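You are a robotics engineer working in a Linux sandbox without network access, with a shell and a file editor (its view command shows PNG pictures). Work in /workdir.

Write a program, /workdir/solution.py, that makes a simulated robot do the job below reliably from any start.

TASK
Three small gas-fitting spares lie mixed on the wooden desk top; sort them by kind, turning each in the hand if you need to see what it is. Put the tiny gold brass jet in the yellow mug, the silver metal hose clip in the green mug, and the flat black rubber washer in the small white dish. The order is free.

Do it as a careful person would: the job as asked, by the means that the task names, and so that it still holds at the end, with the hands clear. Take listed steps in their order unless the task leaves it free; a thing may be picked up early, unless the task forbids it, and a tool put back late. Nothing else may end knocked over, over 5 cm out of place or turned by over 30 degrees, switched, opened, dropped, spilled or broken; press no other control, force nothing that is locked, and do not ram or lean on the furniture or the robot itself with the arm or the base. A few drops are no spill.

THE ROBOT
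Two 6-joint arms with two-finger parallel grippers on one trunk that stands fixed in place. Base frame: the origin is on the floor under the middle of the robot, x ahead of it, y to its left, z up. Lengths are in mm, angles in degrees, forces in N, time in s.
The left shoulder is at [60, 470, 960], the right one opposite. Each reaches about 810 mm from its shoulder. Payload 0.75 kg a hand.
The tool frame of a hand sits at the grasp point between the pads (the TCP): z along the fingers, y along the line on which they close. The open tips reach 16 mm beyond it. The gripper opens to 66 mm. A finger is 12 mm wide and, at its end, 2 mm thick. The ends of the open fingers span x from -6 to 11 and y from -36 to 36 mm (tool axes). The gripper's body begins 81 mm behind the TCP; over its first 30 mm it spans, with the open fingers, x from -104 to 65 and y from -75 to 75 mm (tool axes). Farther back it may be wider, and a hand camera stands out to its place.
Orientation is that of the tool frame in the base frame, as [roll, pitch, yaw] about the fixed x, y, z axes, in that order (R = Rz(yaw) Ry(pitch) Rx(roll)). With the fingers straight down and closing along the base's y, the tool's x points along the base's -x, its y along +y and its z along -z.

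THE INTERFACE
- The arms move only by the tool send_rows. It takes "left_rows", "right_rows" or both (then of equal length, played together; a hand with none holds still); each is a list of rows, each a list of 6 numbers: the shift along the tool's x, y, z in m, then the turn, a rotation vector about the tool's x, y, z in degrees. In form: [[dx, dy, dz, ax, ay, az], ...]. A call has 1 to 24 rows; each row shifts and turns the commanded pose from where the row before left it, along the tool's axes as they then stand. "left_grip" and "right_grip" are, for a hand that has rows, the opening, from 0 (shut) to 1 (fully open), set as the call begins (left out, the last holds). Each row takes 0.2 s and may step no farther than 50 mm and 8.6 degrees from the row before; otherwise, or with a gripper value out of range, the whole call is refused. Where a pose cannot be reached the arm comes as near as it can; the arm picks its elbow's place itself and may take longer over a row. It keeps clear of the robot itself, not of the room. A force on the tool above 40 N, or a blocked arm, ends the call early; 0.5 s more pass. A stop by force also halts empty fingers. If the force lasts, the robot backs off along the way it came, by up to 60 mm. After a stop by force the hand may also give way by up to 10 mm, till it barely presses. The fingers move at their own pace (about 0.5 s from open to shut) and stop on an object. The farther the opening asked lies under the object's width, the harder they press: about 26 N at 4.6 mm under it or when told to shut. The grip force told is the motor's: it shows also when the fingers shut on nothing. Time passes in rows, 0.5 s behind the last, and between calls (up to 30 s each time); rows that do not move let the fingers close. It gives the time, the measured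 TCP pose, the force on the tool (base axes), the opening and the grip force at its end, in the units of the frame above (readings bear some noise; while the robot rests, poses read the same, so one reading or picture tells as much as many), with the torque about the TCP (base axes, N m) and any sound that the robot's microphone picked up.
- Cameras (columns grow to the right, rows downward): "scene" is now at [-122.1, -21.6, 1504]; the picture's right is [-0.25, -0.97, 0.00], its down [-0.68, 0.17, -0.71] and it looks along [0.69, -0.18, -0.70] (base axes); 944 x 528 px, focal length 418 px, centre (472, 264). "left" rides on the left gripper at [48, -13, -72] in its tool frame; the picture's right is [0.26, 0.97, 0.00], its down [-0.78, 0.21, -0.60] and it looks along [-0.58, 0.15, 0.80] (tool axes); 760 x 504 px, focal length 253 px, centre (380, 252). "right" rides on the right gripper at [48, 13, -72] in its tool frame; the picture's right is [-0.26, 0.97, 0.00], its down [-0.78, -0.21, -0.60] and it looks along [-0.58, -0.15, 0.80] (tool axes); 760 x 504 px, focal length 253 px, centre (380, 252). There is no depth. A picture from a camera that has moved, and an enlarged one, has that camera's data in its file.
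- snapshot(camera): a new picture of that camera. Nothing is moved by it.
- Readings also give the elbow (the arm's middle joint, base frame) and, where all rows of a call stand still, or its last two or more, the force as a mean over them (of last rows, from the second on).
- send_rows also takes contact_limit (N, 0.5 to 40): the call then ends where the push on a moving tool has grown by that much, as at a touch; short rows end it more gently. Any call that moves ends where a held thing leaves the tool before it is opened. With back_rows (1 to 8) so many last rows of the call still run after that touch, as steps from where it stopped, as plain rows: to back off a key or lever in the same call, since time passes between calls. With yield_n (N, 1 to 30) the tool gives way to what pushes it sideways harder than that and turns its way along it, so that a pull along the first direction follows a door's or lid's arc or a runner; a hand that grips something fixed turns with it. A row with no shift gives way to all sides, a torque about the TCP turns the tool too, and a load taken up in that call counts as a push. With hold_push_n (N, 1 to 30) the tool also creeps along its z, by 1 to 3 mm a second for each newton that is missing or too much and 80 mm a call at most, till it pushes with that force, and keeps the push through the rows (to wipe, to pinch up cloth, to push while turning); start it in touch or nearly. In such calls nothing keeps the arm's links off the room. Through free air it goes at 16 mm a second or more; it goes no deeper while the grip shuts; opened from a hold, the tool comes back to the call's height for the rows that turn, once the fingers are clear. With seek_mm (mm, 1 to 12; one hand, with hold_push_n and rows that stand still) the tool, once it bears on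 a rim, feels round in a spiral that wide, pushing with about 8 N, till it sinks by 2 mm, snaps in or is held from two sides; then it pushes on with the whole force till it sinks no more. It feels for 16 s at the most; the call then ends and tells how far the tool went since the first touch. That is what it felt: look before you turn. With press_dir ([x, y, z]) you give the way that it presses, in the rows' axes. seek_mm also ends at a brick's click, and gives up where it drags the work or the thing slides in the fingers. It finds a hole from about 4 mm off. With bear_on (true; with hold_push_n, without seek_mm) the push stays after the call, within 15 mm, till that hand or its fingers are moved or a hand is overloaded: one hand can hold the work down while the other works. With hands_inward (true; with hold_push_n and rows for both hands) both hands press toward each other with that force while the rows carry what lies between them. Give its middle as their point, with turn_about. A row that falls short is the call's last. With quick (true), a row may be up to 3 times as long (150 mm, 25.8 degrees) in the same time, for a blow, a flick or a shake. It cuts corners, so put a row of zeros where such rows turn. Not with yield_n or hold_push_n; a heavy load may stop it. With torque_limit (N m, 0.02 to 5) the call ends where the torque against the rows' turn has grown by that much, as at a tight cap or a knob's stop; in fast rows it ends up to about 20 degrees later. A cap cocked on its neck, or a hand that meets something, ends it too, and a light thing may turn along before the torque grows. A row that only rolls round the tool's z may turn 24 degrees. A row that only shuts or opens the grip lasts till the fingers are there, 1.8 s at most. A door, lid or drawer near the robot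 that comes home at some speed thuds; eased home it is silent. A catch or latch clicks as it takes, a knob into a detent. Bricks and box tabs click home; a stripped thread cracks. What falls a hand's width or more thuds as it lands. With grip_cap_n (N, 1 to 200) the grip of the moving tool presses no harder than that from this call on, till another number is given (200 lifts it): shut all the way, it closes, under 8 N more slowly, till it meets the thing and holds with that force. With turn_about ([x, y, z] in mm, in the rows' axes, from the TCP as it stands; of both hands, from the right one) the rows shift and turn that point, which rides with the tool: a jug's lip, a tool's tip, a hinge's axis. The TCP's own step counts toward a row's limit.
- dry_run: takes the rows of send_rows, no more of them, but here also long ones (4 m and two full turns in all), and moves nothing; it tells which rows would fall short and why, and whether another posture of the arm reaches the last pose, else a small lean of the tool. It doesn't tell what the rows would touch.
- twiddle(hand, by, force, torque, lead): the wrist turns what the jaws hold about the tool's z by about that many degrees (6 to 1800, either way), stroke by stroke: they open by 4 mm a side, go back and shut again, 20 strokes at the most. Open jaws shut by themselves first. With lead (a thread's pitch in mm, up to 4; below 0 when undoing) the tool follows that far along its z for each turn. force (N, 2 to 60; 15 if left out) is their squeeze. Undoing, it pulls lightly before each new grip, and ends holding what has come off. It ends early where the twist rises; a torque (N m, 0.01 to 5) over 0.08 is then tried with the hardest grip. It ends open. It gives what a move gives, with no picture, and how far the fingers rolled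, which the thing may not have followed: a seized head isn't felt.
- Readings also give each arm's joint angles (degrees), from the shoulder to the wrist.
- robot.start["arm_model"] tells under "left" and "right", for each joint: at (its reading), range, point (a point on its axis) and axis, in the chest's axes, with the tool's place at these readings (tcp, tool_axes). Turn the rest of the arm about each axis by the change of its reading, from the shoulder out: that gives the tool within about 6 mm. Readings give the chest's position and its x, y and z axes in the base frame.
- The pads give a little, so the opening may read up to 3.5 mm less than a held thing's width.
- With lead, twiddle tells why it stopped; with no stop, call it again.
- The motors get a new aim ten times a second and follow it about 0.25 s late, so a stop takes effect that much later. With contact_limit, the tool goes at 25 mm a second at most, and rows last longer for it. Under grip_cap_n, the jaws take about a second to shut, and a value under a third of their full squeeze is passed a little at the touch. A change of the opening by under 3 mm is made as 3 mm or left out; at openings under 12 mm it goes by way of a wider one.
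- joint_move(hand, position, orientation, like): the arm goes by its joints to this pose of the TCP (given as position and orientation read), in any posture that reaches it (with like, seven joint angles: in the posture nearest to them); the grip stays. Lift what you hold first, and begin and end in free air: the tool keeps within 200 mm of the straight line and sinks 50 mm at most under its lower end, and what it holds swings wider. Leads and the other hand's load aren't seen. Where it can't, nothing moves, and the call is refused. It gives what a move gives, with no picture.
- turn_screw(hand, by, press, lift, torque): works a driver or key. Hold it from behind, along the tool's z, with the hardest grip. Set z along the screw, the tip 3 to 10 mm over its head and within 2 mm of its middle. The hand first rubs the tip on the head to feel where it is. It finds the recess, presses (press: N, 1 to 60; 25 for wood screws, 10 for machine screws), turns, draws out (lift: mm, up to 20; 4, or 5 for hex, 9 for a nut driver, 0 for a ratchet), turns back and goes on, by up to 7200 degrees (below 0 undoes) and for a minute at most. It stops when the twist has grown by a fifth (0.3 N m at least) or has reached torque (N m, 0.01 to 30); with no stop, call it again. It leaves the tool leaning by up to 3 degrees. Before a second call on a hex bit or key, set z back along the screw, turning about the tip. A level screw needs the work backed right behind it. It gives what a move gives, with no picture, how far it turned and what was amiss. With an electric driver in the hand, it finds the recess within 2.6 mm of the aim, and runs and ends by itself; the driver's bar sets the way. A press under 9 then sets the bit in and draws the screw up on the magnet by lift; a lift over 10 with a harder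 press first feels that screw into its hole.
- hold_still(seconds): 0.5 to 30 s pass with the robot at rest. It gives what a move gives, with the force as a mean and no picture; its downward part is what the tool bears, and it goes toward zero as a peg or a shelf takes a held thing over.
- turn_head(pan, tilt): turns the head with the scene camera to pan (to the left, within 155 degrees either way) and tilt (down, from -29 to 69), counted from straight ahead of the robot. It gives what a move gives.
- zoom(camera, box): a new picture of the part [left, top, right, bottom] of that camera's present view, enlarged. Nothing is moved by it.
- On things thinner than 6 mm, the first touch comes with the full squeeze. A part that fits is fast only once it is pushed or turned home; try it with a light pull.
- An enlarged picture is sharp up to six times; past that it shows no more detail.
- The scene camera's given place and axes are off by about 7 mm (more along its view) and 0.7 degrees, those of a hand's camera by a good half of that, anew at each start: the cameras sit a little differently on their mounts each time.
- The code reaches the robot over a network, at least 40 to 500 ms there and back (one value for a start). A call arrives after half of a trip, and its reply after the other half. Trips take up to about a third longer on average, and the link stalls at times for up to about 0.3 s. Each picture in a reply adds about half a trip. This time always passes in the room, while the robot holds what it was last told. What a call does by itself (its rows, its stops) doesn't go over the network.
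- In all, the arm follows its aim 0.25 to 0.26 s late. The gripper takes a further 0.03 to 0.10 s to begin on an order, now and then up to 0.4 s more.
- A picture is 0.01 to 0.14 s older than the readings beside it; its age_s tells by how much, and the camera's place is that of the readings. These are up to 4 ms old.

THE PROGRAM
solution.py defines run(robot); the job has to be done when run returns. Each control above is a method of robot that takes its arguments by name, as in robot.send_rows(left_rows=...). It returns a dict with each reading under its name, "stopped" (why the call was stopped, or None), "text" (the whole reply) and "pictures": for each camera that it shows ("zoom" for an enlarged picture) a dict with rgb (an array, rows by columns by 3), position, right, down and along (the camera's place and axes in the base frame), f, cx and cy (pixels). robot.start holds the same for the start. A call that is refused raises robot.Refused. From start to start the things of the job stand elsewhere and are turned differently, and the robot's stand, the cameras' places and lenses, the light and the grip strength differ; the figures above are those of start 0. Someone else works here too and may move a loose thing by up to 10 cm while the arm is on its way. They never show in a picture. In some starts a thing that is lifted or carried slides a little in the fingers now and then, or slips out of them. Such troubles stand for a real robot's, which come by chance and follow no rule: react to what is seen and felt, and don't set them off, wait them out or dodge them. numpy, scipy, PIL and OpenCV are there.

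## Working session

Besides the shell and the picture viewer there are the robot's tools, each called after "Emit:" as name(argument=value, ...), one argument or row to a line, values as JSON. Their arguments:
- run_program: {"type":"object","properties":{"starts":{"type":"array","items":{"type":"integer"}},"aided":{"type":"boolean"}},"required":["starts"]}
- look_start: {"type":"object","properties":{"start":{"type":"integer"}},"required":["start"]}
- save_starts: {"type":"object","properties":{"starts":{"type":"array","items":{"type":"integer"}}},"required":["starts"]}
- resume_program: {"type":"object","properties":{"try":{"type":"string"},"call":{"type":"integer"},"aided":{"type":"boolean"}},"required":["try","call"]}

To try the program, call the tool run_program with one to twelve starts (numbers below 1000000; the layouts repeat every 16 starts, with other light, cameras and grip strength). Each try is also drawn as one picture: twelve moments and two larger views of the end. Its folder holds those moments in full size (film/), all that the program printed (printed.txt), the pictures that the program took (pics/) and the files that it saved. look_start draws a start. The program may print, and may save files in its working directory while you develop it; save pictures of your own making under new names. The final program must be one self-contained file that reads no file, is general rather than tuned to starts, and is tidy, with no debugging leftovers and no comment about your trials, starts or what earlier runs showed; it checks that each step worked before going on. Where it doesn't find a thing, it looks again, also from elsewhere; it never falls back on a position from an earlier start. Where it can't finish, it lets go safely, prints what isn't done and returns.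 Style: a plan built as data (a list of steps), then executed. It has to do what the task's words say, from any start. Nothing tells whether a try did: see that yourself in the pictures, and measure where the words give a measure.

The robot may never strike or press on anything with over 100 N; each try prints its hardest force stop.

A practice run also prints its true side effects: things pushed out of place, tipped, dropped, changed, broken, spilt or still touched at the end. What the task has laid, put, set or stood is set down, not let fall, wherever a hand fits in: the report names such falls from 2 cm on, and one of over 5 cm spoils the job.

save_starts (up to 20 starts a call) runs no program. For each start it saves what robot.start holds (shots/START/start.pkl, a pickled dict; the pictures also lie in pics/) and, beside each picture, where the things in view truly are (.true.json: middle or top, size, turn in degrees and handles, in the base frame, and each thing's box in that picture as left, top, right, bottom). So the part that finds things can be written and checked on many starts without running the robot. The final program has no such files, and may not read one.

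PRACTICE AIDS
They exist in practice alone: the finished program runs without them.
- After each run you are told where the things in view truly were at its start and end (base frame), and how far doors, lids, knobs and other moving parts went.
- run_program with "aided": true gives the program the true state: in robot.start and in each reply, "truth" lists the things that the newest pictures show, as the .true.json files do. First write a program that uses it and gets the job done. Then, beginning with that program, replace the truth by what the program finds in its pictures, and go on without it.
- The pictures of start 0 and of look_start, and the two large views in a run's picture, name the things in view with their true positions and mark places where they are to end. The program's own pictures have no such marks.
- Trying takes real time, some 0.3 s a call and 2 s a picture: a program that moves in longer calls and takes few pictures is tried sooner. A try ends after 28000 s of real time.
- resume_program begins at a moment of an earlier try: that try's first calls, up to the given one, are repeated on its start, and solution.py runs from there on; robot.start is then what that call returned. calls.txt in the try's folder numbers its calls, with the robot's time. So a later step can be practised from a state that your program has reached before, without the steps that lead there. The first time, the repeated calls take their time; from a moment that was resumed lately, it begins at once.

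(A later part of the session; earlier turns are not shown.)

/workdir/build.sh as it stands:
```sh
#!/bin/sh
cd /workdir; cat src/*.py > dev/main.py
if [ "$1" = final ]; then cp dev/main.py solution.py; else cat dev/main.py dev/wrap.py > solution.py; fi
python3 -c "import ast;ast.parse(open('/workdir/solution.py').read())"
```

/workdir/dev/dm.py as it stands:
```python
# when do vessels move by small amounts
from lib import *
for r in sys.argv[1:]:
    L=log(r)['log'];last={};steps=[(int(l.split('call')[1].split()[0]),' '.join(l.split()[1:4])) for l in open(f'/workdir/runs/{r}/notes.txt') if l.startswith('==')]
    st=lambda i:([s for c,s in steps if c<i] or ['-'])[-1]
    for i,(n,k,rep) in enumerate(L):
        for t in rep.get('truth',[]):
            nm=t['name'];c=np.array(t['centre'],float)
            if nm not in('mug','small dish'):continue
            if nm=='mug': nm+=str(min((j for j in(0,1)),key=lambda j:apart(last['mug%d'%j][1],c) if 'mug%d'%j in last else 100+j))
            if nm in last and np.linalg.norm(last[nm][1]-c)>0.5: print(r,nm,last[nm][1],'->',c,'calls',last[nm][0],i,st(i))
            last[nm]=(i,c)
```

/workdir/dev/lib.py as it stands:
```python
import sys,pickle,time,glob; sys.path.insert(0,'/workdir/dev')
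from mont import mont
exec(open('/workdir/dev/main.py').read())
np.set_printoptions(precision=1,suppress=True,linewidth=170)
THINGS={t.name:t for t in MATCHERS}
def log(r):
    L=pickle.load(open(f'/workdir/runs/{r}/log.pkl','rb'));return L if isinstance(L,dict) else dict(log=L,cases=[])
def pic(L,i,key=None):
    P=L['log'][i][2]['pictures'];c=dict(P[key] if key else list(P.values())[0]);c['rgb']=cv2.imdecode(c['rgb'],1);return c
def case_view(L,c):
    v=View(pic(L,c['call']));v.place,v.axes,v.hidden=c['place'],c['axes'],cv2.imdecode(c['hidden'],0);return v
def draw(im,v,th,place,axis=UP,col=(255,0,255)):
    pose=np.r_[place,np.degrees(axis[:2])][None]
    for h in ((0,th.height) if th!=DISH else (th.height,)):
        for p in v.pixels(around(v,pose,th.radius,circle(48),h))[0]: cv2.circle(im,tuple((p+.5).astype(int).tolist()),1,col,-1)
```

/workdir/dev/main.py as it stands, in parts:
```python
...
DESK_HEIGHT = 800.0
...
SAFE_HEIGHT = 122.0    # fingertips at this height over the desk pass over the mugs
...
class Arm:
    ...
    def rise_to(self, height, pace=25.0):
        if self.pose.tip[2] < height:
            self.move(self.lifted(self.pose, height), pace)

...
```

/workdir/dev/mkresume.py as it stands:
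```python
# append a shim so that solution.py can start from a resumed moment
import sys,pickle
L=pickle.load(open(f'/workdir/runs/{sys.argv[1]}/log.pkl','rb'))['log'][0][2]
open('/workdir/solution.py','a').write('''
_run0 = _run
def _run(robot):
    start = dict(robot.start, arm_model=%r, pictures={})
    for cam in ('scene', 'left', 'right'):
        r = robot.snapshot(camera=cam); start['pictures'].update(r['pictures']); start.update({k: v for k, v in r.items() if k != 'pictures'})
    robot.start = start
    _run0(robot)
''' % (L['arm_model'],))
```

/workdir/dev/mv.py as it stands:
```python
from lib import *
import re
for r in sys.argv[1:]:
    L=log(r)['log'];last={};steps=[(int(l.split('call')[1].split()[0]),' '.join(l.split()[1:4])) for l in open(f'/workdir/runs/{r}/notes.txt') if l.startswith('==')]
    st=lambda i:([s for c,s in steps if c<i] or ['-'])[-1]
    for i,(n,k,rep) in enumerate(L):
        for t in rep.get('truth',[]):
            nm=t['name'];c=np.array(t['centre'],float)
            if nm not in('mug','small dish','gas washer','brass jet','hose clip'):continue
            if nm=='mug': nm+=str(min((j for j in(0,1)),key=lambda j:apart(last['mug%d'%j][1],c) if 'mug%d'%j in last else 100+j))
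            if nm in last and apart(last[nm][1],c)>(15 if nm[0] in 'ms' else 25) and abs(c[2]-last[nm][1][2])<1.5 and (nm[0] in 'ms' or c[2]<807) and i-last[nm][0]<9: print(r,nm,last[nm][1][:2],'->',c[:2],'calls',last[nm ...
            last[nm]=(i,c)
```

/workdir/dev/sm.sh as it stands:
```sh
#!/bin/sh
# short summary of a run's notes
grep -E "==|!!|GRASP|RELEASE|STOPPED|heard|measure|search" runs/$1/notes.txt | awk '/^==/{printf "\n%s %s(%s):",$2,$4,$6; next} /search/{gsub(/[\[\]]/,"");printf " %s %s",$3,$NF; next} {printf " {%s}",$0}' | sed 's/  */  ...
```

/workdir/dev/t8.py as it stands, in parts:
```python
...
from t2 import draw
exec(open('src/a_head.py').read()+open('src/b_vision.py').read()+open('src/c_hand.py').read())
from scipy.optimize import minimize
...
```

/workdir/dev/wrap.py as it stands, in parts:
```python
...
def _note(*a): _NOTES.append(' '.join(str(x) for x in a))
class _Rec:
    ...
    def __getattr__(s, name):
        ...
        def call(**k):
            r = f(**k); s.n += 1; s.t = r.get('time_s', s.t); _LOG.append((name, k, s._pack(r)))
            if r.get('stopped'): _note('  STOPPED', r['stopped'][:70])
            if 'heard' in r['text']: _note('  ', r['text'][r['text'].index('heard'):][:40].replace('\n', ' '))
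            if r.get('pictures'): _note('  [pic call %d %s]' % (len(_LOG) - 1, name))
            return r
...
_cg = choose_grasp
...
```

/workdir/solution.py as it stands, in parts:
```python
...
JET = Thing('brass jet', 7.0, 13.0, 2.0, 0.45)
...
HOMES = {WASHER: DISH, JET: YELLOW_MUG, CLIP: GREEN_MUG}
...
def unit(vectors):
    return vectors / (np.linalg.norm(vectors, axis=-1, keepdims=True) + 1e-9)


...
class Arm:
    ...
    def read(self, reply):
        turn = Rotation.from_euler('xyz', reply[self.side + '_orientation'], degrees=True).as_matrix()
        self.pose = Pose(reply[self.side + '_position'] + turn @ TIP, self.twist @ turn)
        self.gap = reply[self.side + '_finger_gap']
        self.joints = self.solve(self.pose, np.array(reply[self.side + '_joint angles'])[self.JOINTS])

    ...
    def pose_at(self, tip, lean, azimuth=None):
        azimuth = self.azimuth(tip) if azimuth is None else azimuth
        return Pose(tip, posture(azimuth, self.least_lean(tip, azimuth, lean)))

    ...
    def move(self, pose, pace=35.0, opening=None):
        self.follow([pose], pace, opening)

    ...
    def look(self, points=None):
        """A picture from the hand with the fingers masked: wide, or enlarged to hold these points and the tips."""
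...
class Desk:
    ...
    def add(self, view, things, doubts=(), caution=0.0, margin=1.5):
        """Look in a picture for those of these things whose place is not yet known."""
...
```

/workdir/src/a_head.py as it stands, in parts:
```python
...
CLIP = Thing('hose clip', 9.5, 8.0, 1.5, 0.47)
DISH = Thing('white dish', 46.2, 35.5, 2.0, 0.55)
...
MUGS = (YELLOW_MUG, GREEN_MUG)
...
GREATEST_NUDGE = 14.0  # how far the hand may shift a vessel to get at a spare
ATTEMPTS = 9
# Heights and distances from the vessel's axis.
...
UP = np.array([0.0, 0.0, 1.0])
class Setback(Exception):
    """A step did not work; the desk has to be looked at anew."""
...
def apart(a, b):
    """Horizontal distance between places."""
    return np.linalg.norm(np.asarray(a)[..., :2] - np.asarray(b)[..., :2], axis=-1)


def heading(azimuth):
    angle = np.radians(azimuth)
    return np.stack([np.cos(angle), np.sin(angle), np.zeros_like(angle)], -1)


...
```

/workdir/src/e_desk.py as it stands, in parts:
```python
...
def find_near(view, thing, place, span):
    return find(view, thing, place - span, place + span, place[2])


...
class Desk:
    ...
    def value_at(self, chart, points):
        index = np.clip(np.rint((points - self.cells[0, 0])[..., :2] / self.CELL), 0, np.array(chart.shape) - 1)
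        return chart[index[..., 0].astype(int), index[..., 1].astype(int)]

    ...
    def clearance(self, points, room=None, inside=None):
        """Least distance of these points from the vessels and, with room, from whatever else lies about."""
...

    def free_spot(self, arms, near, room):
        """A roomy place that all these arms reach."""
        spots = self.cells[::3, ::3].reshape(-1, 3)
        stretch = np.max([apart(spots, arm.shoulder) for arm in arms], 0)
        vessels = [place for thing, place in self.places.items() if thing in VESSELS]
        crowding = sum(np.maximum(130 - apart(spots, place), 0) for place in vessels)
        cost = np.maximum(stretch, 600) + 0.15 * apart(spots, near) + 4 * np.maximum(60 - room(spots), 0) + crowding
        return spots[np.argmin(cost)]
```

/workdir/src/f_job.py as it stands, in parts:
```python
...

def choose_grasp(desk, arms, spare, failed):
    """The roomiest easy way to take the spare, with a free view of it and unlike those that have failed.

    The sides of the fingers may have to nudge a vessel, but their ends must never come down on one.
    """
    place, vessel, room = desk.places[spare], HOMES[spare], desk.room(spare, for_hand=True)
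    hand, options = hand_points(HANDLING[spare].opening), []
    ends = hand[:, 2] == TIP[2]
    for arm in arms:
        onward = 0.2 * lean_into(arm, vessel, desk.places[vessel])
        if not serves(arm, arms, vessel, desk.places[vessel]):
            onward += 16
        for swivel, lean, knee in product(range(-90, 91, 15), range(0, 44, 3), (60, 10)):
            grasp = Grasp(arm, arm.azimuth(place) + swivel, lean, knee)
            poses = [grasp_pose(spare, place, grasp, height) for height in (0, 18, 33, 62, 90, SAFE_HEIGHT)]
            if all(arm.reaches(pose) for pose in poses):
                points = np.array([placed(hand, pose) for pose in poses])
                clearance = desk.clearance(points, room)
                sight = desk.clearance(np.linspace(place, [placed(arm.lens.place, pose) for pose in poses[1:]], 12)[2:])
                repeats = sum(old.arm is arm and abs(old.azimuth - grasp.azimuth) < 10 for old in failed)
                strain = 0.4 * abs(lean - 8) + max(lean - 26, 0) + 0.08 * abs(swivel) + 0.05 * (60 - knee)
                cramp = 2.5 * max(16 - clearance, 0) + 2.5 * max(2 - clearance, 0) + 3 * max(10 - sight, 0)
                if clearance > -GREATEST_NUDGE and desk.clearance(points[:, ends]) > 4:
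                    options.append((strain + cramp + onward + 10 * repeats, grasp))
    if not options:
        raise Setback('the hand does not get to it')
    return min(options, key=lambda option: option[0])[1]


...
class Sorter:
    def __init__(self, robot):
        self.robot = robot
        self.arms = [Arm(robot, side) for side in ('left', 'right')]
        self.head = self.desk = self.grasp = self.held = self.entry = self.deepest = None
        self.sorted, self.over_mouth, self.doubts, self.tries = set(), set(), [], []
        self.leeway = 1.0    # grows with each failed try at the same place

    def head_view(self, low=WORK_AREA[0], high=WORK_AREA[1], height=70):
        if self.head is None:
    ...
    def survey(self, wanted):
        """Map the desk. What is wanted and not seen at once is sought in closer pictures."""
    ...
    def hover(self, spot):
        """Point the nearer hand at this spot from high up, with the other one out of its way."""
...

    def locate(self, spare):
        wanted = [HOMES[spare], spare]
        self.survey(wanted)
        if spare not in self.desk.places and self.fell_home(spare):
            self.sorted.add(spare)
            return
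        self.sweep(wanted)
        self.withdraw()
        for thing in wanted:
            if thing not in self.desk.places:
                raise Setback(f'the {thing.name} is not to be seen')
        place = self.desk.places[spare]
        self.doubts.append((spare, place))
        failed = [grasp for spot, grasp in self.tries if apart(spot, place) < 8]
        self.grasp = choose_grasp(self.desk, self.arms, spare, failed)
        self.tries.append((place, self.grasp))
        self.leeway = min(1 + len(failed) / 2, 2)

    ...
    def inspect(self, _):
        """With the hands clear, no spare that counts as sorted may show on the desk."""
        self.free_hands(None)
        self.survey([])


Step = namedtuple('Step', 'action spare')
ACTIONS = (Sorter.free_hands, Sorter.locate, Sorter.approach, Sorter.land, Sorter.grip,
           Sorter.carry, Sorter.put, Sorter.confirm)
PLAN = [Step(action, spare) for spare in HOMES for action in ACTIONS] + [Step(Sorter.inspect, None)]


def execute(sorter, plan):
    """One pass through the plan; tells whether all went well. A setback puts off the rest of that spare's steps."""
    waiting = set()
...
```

```bash
cd /workdir; dev/sm.sh 023_start155; echo; grep -E "search|pic call" runs/023_start155/notes.txt | sed -n 1,70p | tr '\n' ' ' | sed 's/  */ /g; s/search //g; s/\[pic call/\n[/g'
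```

```text
free_hands clip(3):
locate clip(5): dish 0.96 mug 0.86 mug 0.84 washer 0.94 jet 0.05 clip 0.41 clip 0.16 clip 0.42 clip 0.30 clip 0.38 clip 0.37 clip 0.32 dish 0.91 clip 0.28 dish 0.14 mug 0.87 clip 0.86 washer 0.86 clip 0.30 mug 0.88 clip 0.38 dish 0.90 clip 0.31 mug 0.75 clip 0.70 washer 0.00 { GRASP left swivel 0 lean 36 knee 60 clear -11.7 handles [0, 0]}
approach clip(26): clip 0.12 {!! SETBACK the hand camera does not show it}
inspect -(28): dish 0.96 mug 0.86 mug 0.84 washer 0.94 jet 0.05 clip 0.31
free_hands clip(31):
locate clip(31): dish 0.96 mug 0.86 mug 0.84 washer 0.94 jet 0.05 clip 0.32 clip 0.16 clip 0.43 clip 0.29 clip 0.37 clip 0.38 clip 0.35 dish 0.88 clip 0.20 dish 0.11 mug 0.82 clip 0.86 washer 0.84 clip 0.23 mug 0.88 clip 0.27 dish 0.92 clip 0.21 mug 0.76 clip 0.69 washer 0.00 { GRASP left swivel 0 lean 36 knee 60 clear -11.7 handles [0, 0]}
approach clip(50): clip 0.13 {!! SETBACK the hand camera does not show it}
inspect -(52): dish 0.96 mug 0.86 mug 0.85 washer 0.94 jet 0.05 clip 0.41
free_hands clip(55):
locate clip(55): dish 0.96 mug 0.86 mug 0.84 washer 0.94 jet 0.05 clip 0.29 clip 0.16 clip 0.41 clip 0.32 clip 0.34 clip 0.37 clip 0.34 dish 0.91 clip 0.19 dish 0.14 mug 0.81 clip 0.86 washer 0.85 clip 0.22 mug 0.89 clip 0.28 dish 0.91 clip 0.22 mug 0.75 clip 0.67 washer 0.00 { GRASP left swivel 15 lean 39 knee 60 clear -13.2 handles [0, 0]}
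approach clip(74): clip 0.10 {!! SETBACK the hand camera does not show it}
inspect -(76): dish 0.96 mug 0.86 mug 0.84 washer 0.94 jet 0.06 clip 0.31
 
[ 1 snapshot] 
[ 2 snapshot] 
[ 3 snapshot] 
[ 7 snapshot] 
[ 8 zoom] white dish [495.3 2.6 800. ] 0.96 yellow mug [614.4 -45.1 800. ] 0.86 green mug [ 604.8 -152.8 800. ] 0.84 rubber washer [478.9 101.7 800. ] 0.94 brass jet [548.1 -40.4 800. ] 0.05 hose clip [ 668.4 -101.5 800. ] 0.41 
[ 9 zoom] hose clip [ 514.8 -292.7 800. ] 0.16 
[ 10 zoom] hose clip [525.2 140.5 800. ] 0.42 
[ 11 zoom] hose clip [510.7 266.1 800. ] 0.30 
[ 12 zoom] hose clip [650.9 -96.1 800. ] 0.38 
[ 13 zoom] hose clip [650.6 -96.4 800. ] 0.37 
[ 14 zoom] hose clip [511.2 263.4 800. ] 0.32 
[ 16 snapshot] white dish [508.4 21.6 800. ] 0.91 hose clip [642.5 45.6 800. ] 0.28 
[ 18 snapshot] white dish [417.3 -34.3 800. ] 0.14 yellow mug [620.2 -37.3 800. ] 0.87 hose clip [485.8 108.2 800. ] 0.86 rubber washer [487.8 106.4 800. ] 0.86 hose clip [480. 65.5 800. ] 0.30 
[ 20 snapshot] yellow mug [630.6 -31.8 800. ] 0.88 hose clip [ 495.6 -382.1 800. ] 0.38 
[ 22 snapshot] white dish [512.9 12.8 800. ] 0.90 hose clip [443.3 -76.3 800. ] 0.31 
[ 25 snapshot] green mug [ 625.1 -147.9 800. ] 0.75 hose clip [535.8 -33.6 800. ] 0.70 rubber washer [526.8 -42.6 800. ] 0.00 
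[ 28 zoom] hose clip [547.2 -62.3 800. ] 0.12 
[ 31 zoom] white dish [495.4 2.6 800. ] 0.96 yellow mug [614.2 -45.1 800. ] 0.86 green mug [ 604.8 -152.8 800. ] 0.84 rubber washer [478.9 101.7 800. ] 0.94 brass jet [548. -40.5 800. ] 0.05 hose clip [ 648.6 -214.1 800. ] 0.31 
[ 32 zoom] white dish [495.4 2.6 800. ] 0.96 yellow mug [614.3 -45.1 800. ] 0.86 green mug [ 604.8 -152.8 800. ] 0.84 rubber washer [478.9 101.7 800. ] 0.94 brass jet [548.1 -40.4 800. ] 0.05 hose clip [ 648. -212.9 800. ] 0.32 
[ 33 zoom] hose clip [ 594.5 -184.4 800. ] 0.16 
[ 34 zoom] hose clip [525.5 140.6 800. ] 0.43 
[ 35 zoom] hose clip [510.2 263.5 800. ] 0.29 
[ 36 zoom] hose clip [650.9 -96.4 800. ] 0.37 
[ 37 zoom] hose clip [650.8 -96.1 800. ] 0.38 
[ 38 zoom] hose clip [511.1 264.3 800. ] 0.35 
```

```bash
cd /workdir; python3 - <<'E'
def sub(f,a,b):
    t=open(f).read(); assert t.count(a)==1,(f,a,t.count(a)); open(f,'w').write(t.replace(a,b))
F='src/f_job.py'
sub(F,'def choose_grasp(desk, arms, spare, failed):','def choose_grasp(desk, arms, spare, failed, nudge):')
sub(F,'''    """The roomiest easy way to take the spare, with a free view of it and unlike those that have failed.

    The sides of the fingers may have to nudge a vessel, but their ends must never come down on one.
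''','''    """The roomiest easy way to take the spare, with a free view of it and unlike those that have failed, or None.

    The sides of the fingers may nudge a vessel by so much, but their ends must never come down on one.
''')
sub(F,"if clearance > -GREATEST_NUDGE and desk.clearance(points[:, ends]) > 4:","if clearance > -nudge and sight > -2 and desk.clearance(points[:, ends]) > 4:")
sub(F,'''    if not options:
        raise Setback('the hand does not get to it')
    return min(options, key=lambda option: option[0])[1]
''','''    return min(options, key=lambda option: option[0])[1] if options else None
''')
sub(F,'''        self.grasp = choose_grasp(self.desk, self.arms, spare, failed)
''','''        may_push = (not self.dish_pushed and DISH in self.desk.places
                    and apart(place, self.desk.places[DISH]) < DISH.radius + 35)
        self.grasp = choose_grasp(self.desk, self.arms, spare, failed, -2 if may_push else GREATEST_NUDGE)
        if self.grasp is None:
            if may_push:
                self.push_dish()
            raise Setback('the hand had no room to take it')
''')
sub(F,'''    def locate(self, spare):''','''    def push_dish(self):
        """Make room for a spare that lies close under the rim: the shut fingers draw the dish off from inside."""
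        place, way = self.desk.places[DISH], self.desk.way_to_push(DISH, DISH_PUSH)
        arm = self.hover(place)
        seen = find_near(arm.look(), DISH, place, 45)
        if seen is not None:
            arm.move(arm.pose_at(seen + UP * (DISH.height + 25), 10), opening=0)
            seen = find_near(arm.look(), DISH, seen, 25)
        if seen is not None:
            self.dish_pushed = True
            for reach in (0, DISH.radius - 15 + DISH_PUSH, DISH_PUSH):
                arm.move(arm.pose_at(seen + UP * 20 + reach * way, 10), 8)

    def locate(self, spare):''')
sub(F,'''        self.leeway = 1.0    # grows with each failed try at the same place
''','''        self.leeway = 1.0    # grows with each failed try at the same place
        self.dish_pushed = False
''')
sub('src/a_head.py','''ATTEMPTS = 9''','''DISH_PUSH = 26.0       # how far the dish may be pushed, once, to make room
ATTEMPTS = 9''')
open('src/e_desk.py','w').write(open('src/e_desk.py').read() if False else '') if False else None
sub('src/e_desk.py','''    def free_spot(self, arms, near, room):''','''    def way_to_push(self, vessel, distance):
        """The direction that takes a vessel farthest from the other things and keeps it on bare wood."""
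        ways = heading(np.arange(0, 360, 15.0))
        goals = self.places[vessel] + distance * ways
        gaps = [apart(goals, place) - thing.radius + 15 * (thing in MUGS)
                for thing, place in self.places.items() if thing != vessel]
        wood = self.value_at(self.bare | self.behind, goals[:, None] + (vessel.radius + 4) * ways)
        return ways[np.argmax(np.min(gaps, 0) + 60 * wood.mean(1))]

    def free_spot(self, arms, near, room):''')
sub('dev/wrap.py','''def choose_grasp(desk, arms, spare, failed):
    g = _cg(desk, arms, spare, failed); P''','''def choose_grasp(desk, arms, spare, failed, nudge):
    g = _cg(desk, arms, spare, failed, nudge)
    if g is None: _note('  GRASP none, nudge', nudge); return g
    P''')
E
./build.sh;  python3 dev/mkresume.py 022_start155; cat >> solution.py <<'E'
PLAN = [s for s in PLAN if s.spare == CLIP] + PLAN[-1:]
ATTEMPTS = 3
E
```

```text
(no output)
```

Emit:
resume_program(
  try="022_start155",
  call=59,
  aided=true,
)

```text
start 155: the program ran to its end; ended at 251 s after 89 calls; force stops 0; side effects: herb dish was pushed out of place; picture: runs/024_start155/film.png
truly, at the start (base frame, mm): brass jet middle [560.0, -105.0, 806.0], turned 92.0 degrees; mug middle [658.0, -40.0, 847.0], turned 0.0 degrees; hose clip middle [561.0, -28.0, 804.0], turned -133.0 degrees; mug middle [648.0, -150.0, 847.0], turned 0.0 degrees; gas washer middle [500.0, 110.0, 801.0], turned 124.0 degrees; small dish middle [589.0, 61.0, 818.0], turned 84.0 degrees; calculator equals key middle [568.0, 201.0, 825.0], slid to -0.0 (shut 0.0, open 3.0); calculator zero key middle [566.0, 230.0, 825.0], slid to -0.0 (shut 0.0, open 3.0); calculator plus key middle [599.0, 175.0, 825.0], slid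 to -0.0 (shut 0.0, open 3.0); calculator clear key middle [564.0, 259.0, 825.0], slid to -0.0 (shut 0.0, open 3.0); gas receipt middle [580.0, -300.0, 800.0], its own corners [[519.0, -360.0, 800.0], [617.0, -378.0, 800.0], [641.0, -240.0, 800.0], [543.0, -222.0, 800.0]], 100% lying open; calculator nine key middle [597.0, 204.0, 825.0], slid to -0.0 (shut 0.0, open 3.0); calculator eight key middle [595.0, 232.0, 825.0], slid to -0.0 (shut 0.0, open 3.0); calculator minus key middle [628.0, 177.0, 825.0], slid to -0.0 (shut 0.0, open 3.0); calculator seven key middle [593.0, 261.0, 825.0], slid to -0.0 (shut 0.0, open 3.0); calculator six key middle [626.0, 206.0, 825.0], slid to -0.0 (shut 0.0, open 3.0)
truly, at the end (base frame, mm): mug middle [658.0, -40.0, 847.0], turned 0.0 degrees; mug middle [648.0, -150.0, 847.0], turned 0.0 degrees; gas washer middle [500.0, 110.0, 801.0], turned 124.0 degrees; small dish middle [489.0, 28.0, 818.0], turned 80.0 degrees; calculator clear key middle [564.0, 259.0, 825.0], slid to -0.0 (shut 0.0, open 3.0); calculator zero key middle [566.0, 230.0, 825.0], slid to -0.0 (shut 0.0, open 3.0); garlic roll middle [558.0, -491.0, 823.0]; calculator equals key middle [568.0, 201.0, 825.0], slid to -0.0 (shut 0.0, open 3.0); gas receipt middle [580.0, -300.0, 800.0], its own corners [[519.0, -360.0, 800.0], [617.0, -378.0, 800.0], [641.0, -240.0, 800.0], [543.0, -222.0, 800.0]], 100% lying open; calculator seven key middle [593.0, 261.0, 825.0], slid to -0.0 (shut 0.0, open 3.0); calculator eight key middle [595.0, 232.0, 825.0], slid to -0.0 (shut 0.0, open 3.0)
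truly, parts that move: calculator equals key slides from 0 (shut) to 3 (open) mm: -0 at the start, -0 to -0 on the way, -0 at the end; calculator zero key slides from 0 (shut) to 3 (open) mm: -0 at the start, -0 to -0 on the way, -0 at the end; calculator plus key slides from 0 (shut) to 3 (open) mm: -0 at the start, -0 to -0 on the way, -0 at the end; calculator clear key slides from 0 (shut) to 3 (open) mm: -0 at the start, -0 to -0 on the way, -0 at the end; calculator nine key slides from 0 (shut) to 3 (open) mm: -0 at the start, -0 to -0 on the way, -0 at the end; calculator eight key slides from 0 (shut) to 3 (open) mm: -0 at the start, -0 to -0 on the way, -0 at the end; calculator minus key slides from 0 (shut) to 3 (open) mm: -0 at the start, -0 to -0 on the way, -0 at the end; calculator seven key slides from 0 (shut) to 3 (open) mm: -0 at the start, -0 to -0 on the way, -0 at the end
hose clip: the hand had no room to take it
NOT DONE: rubber washer into the white dish
NOT DONE: brass jet into the yellow mug
Done: hose clip into the green mug
calls 89 pics 39 cpu 18
```

```bash
cd /workdir; dev/sm.sh 024_start155; cd dev; python3 dm.py 024_start155; awk '/GRASP none/,/SETBACK/' ../runs/024_start155/notes.txt | cut -c1-170; python3 mv.py $(ls ../runs | grep -E '^0(1[5-9]|2[0-2])_') | grep -E "dish|mug"
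```

```text
free_hands clip(3):
locate clip(5): dish 0.96 mug 0.86 mug 0.84 washer 0.94 jet 0.08 clip 0.31 clip 0.16 clip 0.40 clip 0.33 clip 0.34 clip 0.36 clip 0.33 dish 0.91 clip 0.29 dish 0.08 mug 0.87 clip 0.85 washer 0.87 clip 0.33 mug 0.89 clip 0.36 dish 0.90 clip 0.31 mug 0.77 clip 0.70 washer 0.00 { GRASP none, nudge -2} dish 0.94 dish 0.89 {!! SETBACK the hand had no room to take it}
inspect -(33): dish 0.93 mug 0.86 mug 0.84 washer 0.93 jet 0.07 clip 0.54
free_hands clip(36):
locate clip(36): dish 0.93 mug 0.86 mug 0.84 washer 0.93 jet 0.07 clip 0.54 clip 0.16 clip 0.77 washer 0.00 { GRASP right swivel 0 lean 27 knee 60 clear 6.8 handles [0, 0]}
approach clip(39): clip 0.78 washer 0.00 clip 0.56 washer 0.00 clip 0.73 washer 0.06 clip 0.79 washer 0.00 clip 0.84 washer 0.00 clip 0.90 washer 0.00
land clip(54): clip 0.87 washer 0.00 clip 0.87 washer 0.00
grip clip(74):
carry clip(76): dish 0.92 mug 0.10 mug 0.01 { RELEASE lean 29 entry [-12. -6.8 109. ] deep [ 2.5 1.4 79. ]} mug 0.74 { measure green mug [ 628.3 -149.5 803.9] [-0.3 -0.4] 0.71}
put clip(79):
confirm clip(84):
inspect -(85): dish 0.93 mug 0.86 mug 0.84 washer 0.93 jet 0.07 clip 0.33
inspect -(88): dish 0.93 mug 0.86 mug 0.84 washer 0.93 jet 0.07 clip 0.30024_start155 small dish [518.   9. 818.] -> [489.  28. 818.] calls 31 32 locate hose clip
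  GRASP none, nudge -2
  move#27 l to [460.8  39.6 947. ] d [ 203.6 -300.1 -130.6] off [-1.   0.5 -2.2] rot [0.3 0.4 0. ] gap 65.9 F [-17.4  18.7  -5.3] lag [ 0.15 -0.41 -0.75  0.11 -0.04 -0.21
  [pic call 28 snapshot]
  search white dish [514.8  13.5 800. ] 0.94
  move#29 l to [514.8  13.5 860.5] d [ 55.  -26.6 -84.3] off [ 1.2  1.  -2. ] rot [ 0.1 -0.3 -0.4] gap 0.0 F [-20.4  19.2   1. ] lag [-0.04 -0.24 -1.12 -0.13 -0.03  0.27]
  [pic call 30 snapshot]
  search white dish [517.9  14.8 800. ] 0.89
  move#31 l to [517.9  14.8 820. ] d [  1.9   0.3 -38.5] off [-0.5  0.1 -2.4] rot [ 0.1  0.2 -0.2] gap 0.0 F [-19.8  18.    2.1] lag [-0.12 -0.43 -0.77 -0.02 -0.51  0.51]
  move#32 l to [468.4  43.4 820. ] d [-49.   28.5   2.4] off [-1.3  4.6 -7.7] rot [0.7 0.6 0.5] gap 0.0 F [ 21.2 -21.3  -4.2] lag [ 0.32 -2.77 -0.61 -0.04  0.58  0.11]
  move#33 l to [495.4  27.8 820. ] d [ 28.3 -20.2   7.7] off [ 1.4 -1.5 -0.3] rot [-0.1 -0.3 -0.2] gap 0.0 F [-5.3  4.2  1.9] lag [-0.15 -0.71 -0.28  0.06 -0.39 -0.  ]
!! SETBACK the hand had no room to take it
015_start13 small dish [498.  70.] -> [494.  89.] calls 28 29 carry rubber washer | carry rubber washer
015_start8 small dish [560.  70.] -> [586.  55.] calls 12 13 approach rubber washer | approach rubber washer
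019_start25 small dish [573.  65.] -> [593.  88.] calls 34 35 approach rubber washer | approach rubber washer
019_start30 small dish [593.  67.] -> [636.  90.] calls 34 35 approach rubber washer | approach rubber washer
021_start114 small dish [471.  59.] -> [529.  62.] calls 12 13 approach rubber washer | approach rubber washer
021_start114 small dish [529.  62.] -> [557.  63.] calls 13 14 approach rubber washer | approach rubber washer
021_start134 mug0 [569. -33.] -> [499. -22.] calls 51 52 approach brass jet | approach brass jet
021_start134 mug0 [506. -23.] -> [531. -45.] calls 69 70 carry brass jet | carry brass jet
022_start151 small dish [560.  70.] -> [597.  71.] calls 13 14 approach rubber washer | approach rubber washer
022_start155 small dish [589.  61.] -> [540.  25.] calls 13 14 approach rubber washer | approach rubber washer
022_start155 small dish [540.  25.] -> [518.   9.] calls 14 15 approach rubber washer | approach rubber washer
022_start155 small dish [529.   3.] -> [530. -12.] calls 121 122 grip hose clip | grip hose clip
```

View /workdir/runs/024_start155/film.png

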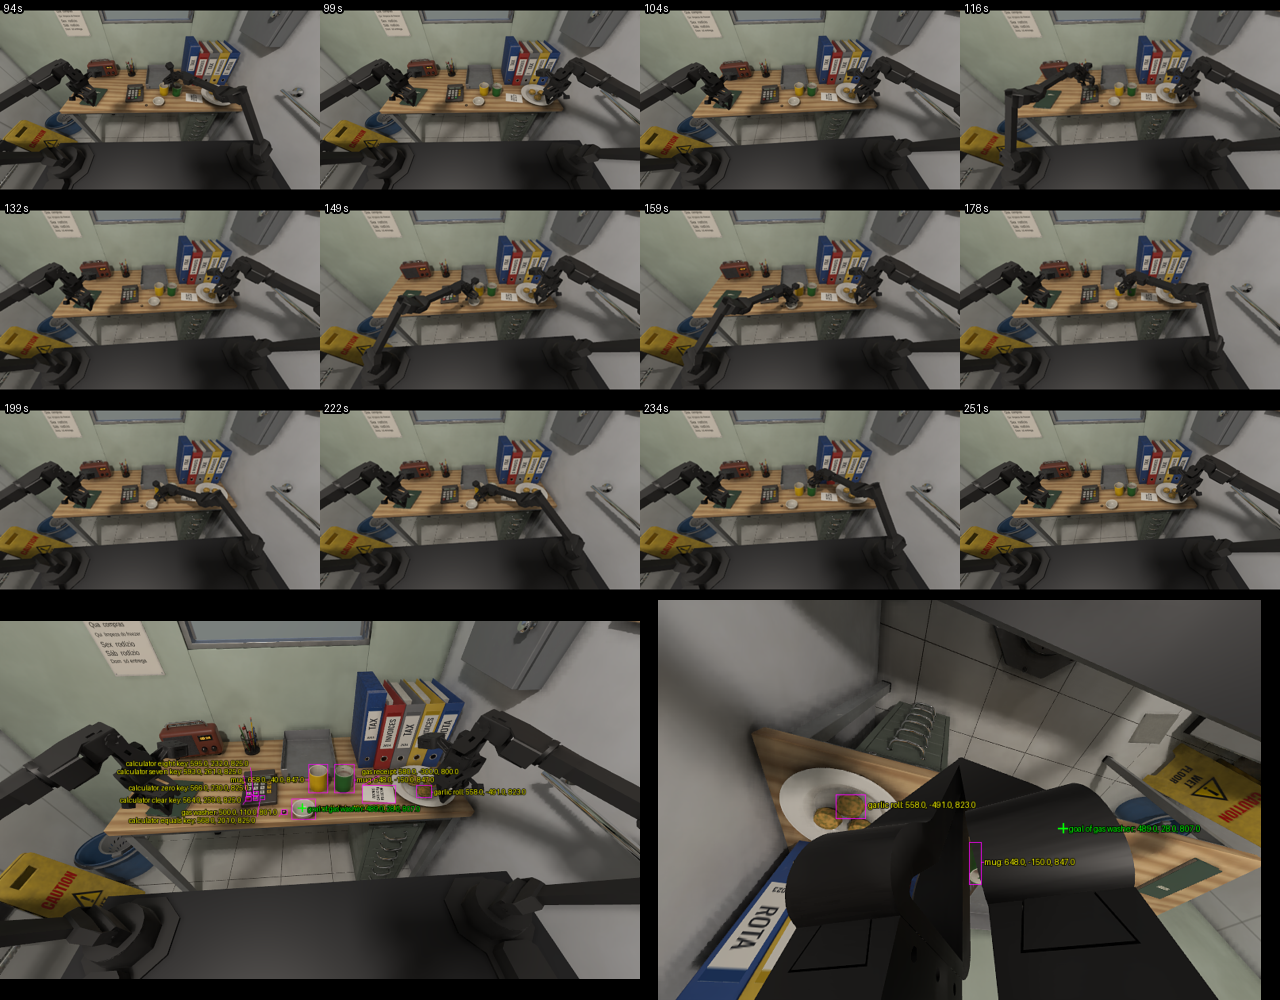

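```bash
cd /workdir; python3 - <<'E'
def sub(f,a,b):
    t=open(f).read(); assert t.count(a)==1,(f,a,t.count(a)); open(f,'w').write(t.replace(a,b))
F='src/f_job.py'
t=open(F).read()
i,j=t.index('    def push_dish(self):'),t.index('    def locate(self, spare):')
open(F,'w').write(t[:i]+'''    def push_dish(self, shift):
        """The shut fingers draw the dish along from inside."""
        place = self.desk.places[DISH]
        arm = self.hover(place)
        for height, span in ((DISH.height + 25, 45), (20, 25)):
            place = find_near(arm.look(), DISH, place, span)
            if place is None:
                raise Setback('the hand camera does not show the dish')
            arm.move(arm.pose_at(place + UP * height, 10), 20, opening=0)
        for way in (shift + (DISH.radius - 12) * unit(shift), shift):
            arm.move(arm.pose_at(place + UP * 20 + way, 10), 8)

'''+t[j:])
sub(F,'''        may_push = (not self.dish_pushed and DISH in self.desk.places
''','''        may_push = (self.dish_home is None and DISH in self.desk.places
''')
sub(F,'''                self.push_dish()
''','''                self.dish_home = self.desk.places[DISH]
                self.push_dish(DISH_PUSH * self.desk.way_to_push(DISH, DISH_PUSH))
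''')
sub(F,'''        self.dish_pushed = False
''','''        self.dish_home = None    # where the dish stood, if it had to be pushed aside
''')
sub(F,'''        self.survey([])

''','''        self.survey([])

    def tidy(self, _):
        """Once all is sorted, a dish that was pushed aside goes back to its place."""
        if self.dish_home is not None and DISH in self.desk.places and len(self.sorted) == len(HOMES):
            shift = self.dish_home - self.desk.places[DISH]
            if 6 < np.linalg.norm(shift) < 2 * DISH_PUSH:
                self.push_dish(shift)
                raise Setback('the dish had to be put back')

''')
sub(F,"PLAN = [Step(action, spare) for spare in HOMES for action in ACTIONS] + [Step(Sorter.inspect, None)]",
"PLAN = [Step(action, spare) for spare in HOMES for action in ACTIONS]\nPLAN += [Step(Sorter.inspect, None), Step(Sorter.tidy, None)]")
E
./build.sh;  python3 dev/mkresume.py 022_start155; cat >> solution.py <<'E'
PLAN = [s for s in PLAN if s.spare != JET]
_init = Sorter.__init__
def _i(s, robot): _init(s, robot); s.sorted.add(JET)
Sorter.__init__ = _i
E
```

```text
(no output)
```

Emit:
resume_program(
  try="022_start155",
  call=59,
  aided=true,
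)

```text
start 155: the program ran to its end; ended at 327 s after 127 calls; force stops 0; side effects: none; picture: runs/025_start155/film.png
truly, at the start (base frame, mm): brass jet middle [560.0, -105.0, 806.0], turned 92.0 degrees; mug middle [658.0, -40.0, 847.0], turned 0.0 degrees; hose clip middle [561.0, -28.0, 804.0], turned -133.0 degrees; mug middle [648.0, -150.0, 847.0], turned 0.0 degrees; gas washer middle [500.0, 110.0, 801.0], turned 124.0 degrees; small dish middle [589.0, 61.0, 818.0], turned 84.0 degrees; calculator equals key middle [568.0, 201.0, 825.0], slid to -0.0 (shut 0.0, open 3.0); calculator zero key middle [566.0, 230.0, 825.0], slid to -0.0 (shut 0.0, open 3.0); calculator plus key middle [599.0, 175.0, 825.0], slid to -0.0 (shut 0.0, open 3.0); calculator clear key middle [564.0, 259.0, 825.0], slid to -0.0 (shut 0.0, open 3.0); gas receipt middle [580.0, -300.0, 800.0], its own corners [[519.0, -360.0, 800.0], [617.0, -378.0, 800.0], [641.0, -240.0, 800.0], [543.0, -222.0, 800.0]], 100% lying open; calculator nine key middle [597.0, 204.0, 825.0], slid to -0.0 (shut 0.0, open 3.0); calculator eight key middle [595.0, 232.0, 825.0], slid to -0.0 (shut 0.0, open 3.0); calculator minus key middle [628.0, 177.0, 825.0], slid to -0.0 (shut 0.0, open 3.0); calculator seven key middle [593.0, 261.0, 825.0], slid to -0.0 (shut 0.0, open 3.0); calculator six key middle [626.0, 206.0, 825.0], slid to -0.0 (shut 0.0, open 3.0)
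truly, at the end (base frame, mm): mug middle [658.0, -40.0, 847.0], turned 0.0 degrees; mug middle [648.0, -150.0, 847.0], turned 0.0 degrees; gas washer middle [522.0, 5.0, 805.0], turned 114.0 degrees; small dish middle [520.0, 5.0, 818.0], turned 76.0 degrees; calculator clear key middle [564.0, 259.0, 825.0], slid to -0.0 (shut 0.0, open 3.0); calculator zero key middle [566.0, 230.0, 825.0], slid to -0.0 (shut 0.0, open 3.0); calculator equals key middle [568.0, 201.0, 825.0], slid to -0.0 (shut 0.0, open 3.0); calculator seven key middle [593.0, 261.0, 825.0], slid to -0.0 (shut 0.0, open 3.0); garlic roll middle [558.0, -491.0, 823.0]; gas receipt middle [580.0, -300.0, 800.0], its own corners [[519.0, -360.0, 800.0], [617.0, -378.0, 800.0], [641.0, -240.0, 800.0], [543.0, -222.0, 800.0]], 100% lying open; calculator eight key middle [595.0, 232.0, 825.0], slid to -0.0 (shut 0.0, open 3.0)
truly, parts that move: calculator equals key slides from 0 (shut) to 3 (open) mm: -0 at the start, -0 to -0 on the way, -0 at the end; calculator zero key slides from 0 (shut) to 3 (open) mm: -0 at the start, -0 to -0 on the way, -0 at the end; calculator plus key slides from 0 (shut) to 3 (open) mm: -0 at the start, -0 to -0 on the way, -0 at the end; calculator clear key slides from 0 (shut) to 3 (open) mm: -0 at the start, -0 to -0 on the way, -0 at the end; calculator nine key slides from 0 (shut) to 3 (open) mm: -0 at the start, -0 to -0 on the way, -0 at the end; calculator eight key slides from 0 (shut) to 3 (open) mm: -0 at the start, -0 to -0 on the way, -0 at the end; calculator minus key slides from 0 (shut) to 3 (open) mm: -0 at the start, -0 to -0 on the way, -0 at the end; calculator seven key slides from 0 (shut) to 3 (open) mm: -0 at the start, -0 to -0 on the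 way, -0 at the end
hose clip: the hand had no room to take it
last look: the dish had to be put back
Done: rubber washer into the white dish
Done: brass jet into the yellow mug
Done: hose clip into the green mug
calls 127 pics 56 cpu 29
```

```bash
cd /workdir; dev/sm.sh 025_start155 | cut -c1-260; cd dev; python3 dm.py 025_start155; cat ok.py; cat ../build.sh
```

```text
free_hands washer(3):
locate washer(5): dish 0.96 mug 0.86 mug 0.84 washer 0.94 jet 0.05 clip 0.29 { GRASP left swivel 0 lean 9 knee 60 clear 23.0 handles [0, 0]}
approach washer(8): washer 0.94 washer 0.93 washer 0.94 washer 0.95 washer 0.95 washer 0.96
land washer(23): washer 0.95
grip washer(32):
carry washer(35): dish 0.94 mug 0.86 mug 0.84 { RELEASE lean 25 entry [ 0. 0. 43.5] deep [ 0. 0. 10.5]} dish 0.87 { measure white dish [518.8 9.9 802.1] [-0.5 0.8] 0.88}
put washer(38):
confirm washer(43): washer 0.93
free_hands clip(44):
locate clip(46): dish 0.96 mug 0.86 mug 0.84 washer 0.30 jet 0.05 clip 0.29 clip 0.16 clip 0.40 clip 0.33 clip 0.36 clip 0.35 clip 0.37 dish 0.91 clip 0.32 dish 0.08 mug 0.85 clip 0.35 mug 0.88 clip 0.27 dish 0.89 clip 0.19 mug 0.75 clip 0.67 washer 0.00 { GRA
inspect -(72): dish 0.95 mug 0.86 mug 0.84 washer 0.27 jet 0.05 clip 0.54
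tidy -(75):
free_hands clip(75):
locate clip(75): dish 0.95 mug 0.86 mug 0.84 washer 0.30 jet 0.04 clip 0.53 clip 0.16 clip 0.73 washer 0.00 { GRASP right swivel 0 lean 27 knee 60 clear 5.3 handles [0, 0]}
approach clip(78): clip 0.77 washer 0.00 clip 0.53 washer 0.00 clip 0.73 washer 0.00 clip 0.79 washer 0.00 clip 0.85 washer 0.00 clip 0.90 washer 0.00
land clip(94): clip 0.87 washer 0.00
grip clip(103):
carry clip(105): dish 0.95 mug 0.16 mug 0.02 { RELEASE lean 29 entry [-12. -6.8 109. ] deep [ 2.5 1.4 79. ]} mug 0.74 { measure green mug [ 628.9 -149.9 798.6] [0.7 0.8] 0.75}
put clip(108):
confirm clip(113):
inspect -(114): dish 0.94 mug 0.86 mug 0.84 washer 0.27 jet 0.06 clip 0.30
tidy -(117): dish 0.95 dish 0.93 {!! SETBACK the dish had to be put back}
inspect -(124): dish 0.95 mug 0.86 mug 0.84 washer 0.30 jet 0.05 clip 0.32
tidy -(127):
025_start155 small dish [518.   9. 818.] -> [501.  32. 818.] calls 70 71 locate hose clip
025_start155 small dish [501.  32. 818.] -> [520.   5. 818.] calls 122 123 tidy - -
# one line per run: setbacks, where each spare was last seen relative to its vessel, vessel pushes
from lib import *
for r in sys.argv[1:]:
    L=log(r)['log'];N=open(f'/workdir/runs/{r}/notes.txt').read().split('\n');T={};rel=[];mugs=None;push=0;last={}
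    for i,(n,k,rep) in enumerate(L):
        now={}
        for t in rep.get('truth',[]):
            c=np.array(t['centre'],float)
            if t['name']=='mug':
                y=np.radians(t.get('yaw',t.get('turn')));c=c-19*np.array([np.cos(y),np.sin(y),0]);nm='yellow' if c[1]>-95 else 'green'
                if 'yellow' in last and 'green' in last: nm=min(('yellow','green'),key=lambda m:apart(last[m],c))
            else: nm=t['name']
            if nm in('yellow','green','small dish') and nm in last and 0.5<apart(last[nm],c)<12: push+=apart(last[nm],c)
            last[nm]=c;T[nm]=(i,c)
    out=[]
    for s,v in (('gas washer','small dish'),('brass jet','yellow'),('hose clip','green')):
        out.append('%s d%.0f z%.0f'%(s.split()[1],apart(T[s][1],T[v][1]),T[s][1][2]-800))
    print(r,len(L),'|',' | '.join(out),'| push %.0f'%push,'| stops',sum('STOPPED' in l for l in N),[l[11:32] for l in N if l.startswith('!!')])
#!/bin/sh
cd /workdir; cat src/*.py > dev/main.py
if [ "$1" = final ]; then cp dev/main.py solution.py; else cat dev/main.py dev/wrap.py > solution.py; fi
python3 -c "import ast;ast.parse(open('/workdir/solution.py').read())"
```

```bash
cd /workdir; dev/sm.sh 022_start153 | cut -c1-260; grep -n -B3 -A3 STOPPED runs/022_start153/notes.txt | cut -c1-200
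```

```text
free_hands washer(0):
locate washer(4): dish 0.94 mug 0.77 mug 0.80 washer 0.96 jet 0.67 clip 0.70 washer 0.00 { GRASP left swivel 0 lean 18 knee 60 clear 20.8 handles [0, 0]}
approach washer(7): washer 0.94 washer 0.96 washer 0.94 washer 0.94 washer 0.93 washer 0.93
land washer(22): washer 0.92 washer 0.92
grip washer(39):
carry washer(42): dish 0.44 mug 0.45 mug 0.80 { RELEASE lean 27 entry [-2.4 1.9 43.5] deep [-2.4 1.9 13.5]} { STOPPED stopped in row 7 (left hand): the held thing left the tool; the comman} {!! SETBACK it slipped out of the fingers}
free_hands jet(44):
locate jet(47): dish 0.94 mug 0.77 mug 0.80 washer 0.95 jet 0.68 clip 0.70 washer 0.00 { GRASP left swivel 0 lean 9 knee 60 clear 18.2 handles [0, 0]}
approach jet(48): jet 0.65 jet 0.68 jet 0.68 jet 0.69 jet 0.76 jet 0.75
land jet(63): jet 0.73 jet 0.74
grip jet(80):
carry jet(82): dish 0.43 mug 0.75 mug 0.80 {!! SETBACK it was put down for the other hand}
free_hands clip(92):
locate clip(95): dish 0.94 mug 0.77 mug 0.80 washer 0.95 jet 0.69 clip 0.69 washer 0.00 { GRASP right swivel -15 lean 9 knee 60 clear 20.3 handles [0, 0]}
approach clip(96): clip 0.82 washer 0.26 clip 0.69 washer 0.00 clip 0.78 washer 0.20 clip 0.79 washer 0.17 clip 0.79 washer 0.07 clip 0.84 washer 0.42
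land clip(111): clip 0.85 washer 0.06
grip clip(119):
carry clip(121): dish 0.94 mug 0.77 mug 0.11 { RELEASE lean 20 entry [ -6.9 -4.2 109. ] deep [ 4.9 3. 71. ]} mug 0.75 { measure green mug [ 577.5 -149.5 798.5] [ 1.4 -0.9] 0.76}
put clip(124):
confirm clip(131):
inspect -(132): dish 0.94 mug 0.78 mug 0.80 washer 0.95 jet 0.69 clip 0.35
free_hands washer(135):
locate washer(135): dish 0.94 mug 0.77 mug 0.80 washer 0.95 jet 0.70 clip 0.37 { GRASP left swivel 45 lean 33 knee 10 clear 11.1 handles [0, 0]}
approach washer(136): washer 0.93 washer 0.53 washer 0.93 washer 0.93 washer 0.94 washer 0.94
land washer(152): washer 0.93
grip washer(161):
carry washer(164): dish 0.43 mug 0.30 mug 0.80 { RELEASE lean 26 entry [ 0. 0. 43.5] deep [ 0. 0. 10.5]} dish 0.39 { measure white dish [574.8 64.3 807.2] [-3.5 1.1] 0.94}
put washer(167):
confirm washer(172): washer 0.94
free_hands jet(173):
locate jet(175): dish 0.94 mug 0.77 mug 0.80 washer 0.31 jet 0.69 clip 0.36 { GRASP right swivel 0 lean 15 knee 60 clear 44.8 handles [0, 0]}
approach jet(176): jet 0.66 jet 0.70 jet 0.69 jet 0.70 jet 0.75 jet 0.77
land jet(193): jet 0.80
grip jet(203):
carry jet(205): dish 0.55 mug 0.04 mug 0.00 { RELEASE lean 39 entry [-15.9 -12.7 109. ] deep [ 0.6 0.4 83. ]} mug 0.71 { measure yellow mug [587.8 -37.3 798.4] [ 1.8 -1. ] 0.76}
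put jet(208):
confirm jet(213):
inspect -(214): dish 0.94 mug 0.77 mug 0.80 washer 0.30 jet 0.15 clip 0.37
82-  search green mug [ 580.2 -154.   806.7] 0.80
83-  RELEASE lean 27 entry [-2.4  1.9 43.5] deep [-2.4  1.9 13.5]
84-  PATH 483,11,16 483,11,54 487,13,54 491,16,54 494,18,54 498,20,54 502,22,54 506,24,54 516,31,54 527,38,54 538,45,54 549,52,54 559,59,54 570,66,56
85:  STOPPED stopped in row 7 (left hand): the held thing left the tool; the comman
86-!! SETBACK it slipped out of the fingers
87-== free_hands brass jet call 44 t 62.2
88-  move#45 l to [549.1  53.7 937. ] d [ 0.   0.  80.4] off [ 0.8 -2.3 19.7] rot [-1.3 -1.7 -0.2] gap 0.0 F [ 9.3 -6.5 -5. ] lag [ 0.08 -1.42 -0.51  0.11  0.26  0.04]
```

```bash
cd /workdir; python3 - <<'E'
def sub(f,a,b):
    t=open(f).read(); assert t.count(a)==1,(f,a,t.count(a)); open(f,'w').write(t.replace(a,b))
F='src/f_job.py'
sub(F,'''            arm.move(arm.pose_at(place + UP * 20 + way, 10), 8)
''','''            arm.move(arm.pose_at(place + UP * 20 + way, 10), 8)
        arm.rise_to(DESK_HEIGHT + SAFE_HEIGHT)
''')
sub(F,"raise Setback('the dish had to be put back')","raise Setback('the dish was pushed back and needs another look')")
sub('src/e_desk.py','''        gaps = [apart(goals, place) - thing.radius + 15 * (thing in MUGS)
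                for thing, place in self.places.items() if thing != vessel]''','''        gaps = [apart(goals, place) - thing.radius + 15 * (thing in MUGS)
                for thing, place in self.places.items() if thing != vessel]''')
sub(F,'''    def locate(self, spare):
        wanted = [HOMES[spare], spare]''','''    def locate(self, spare):
        """Find the spare and its vessel, and choose how to take it."""
        wanted = [HOMES[spare], spare]''')
E
./build.sh; awk 'length>120' dev/main.py; wc -l dev/main.py
```

```text
1285 dev/main.py
```

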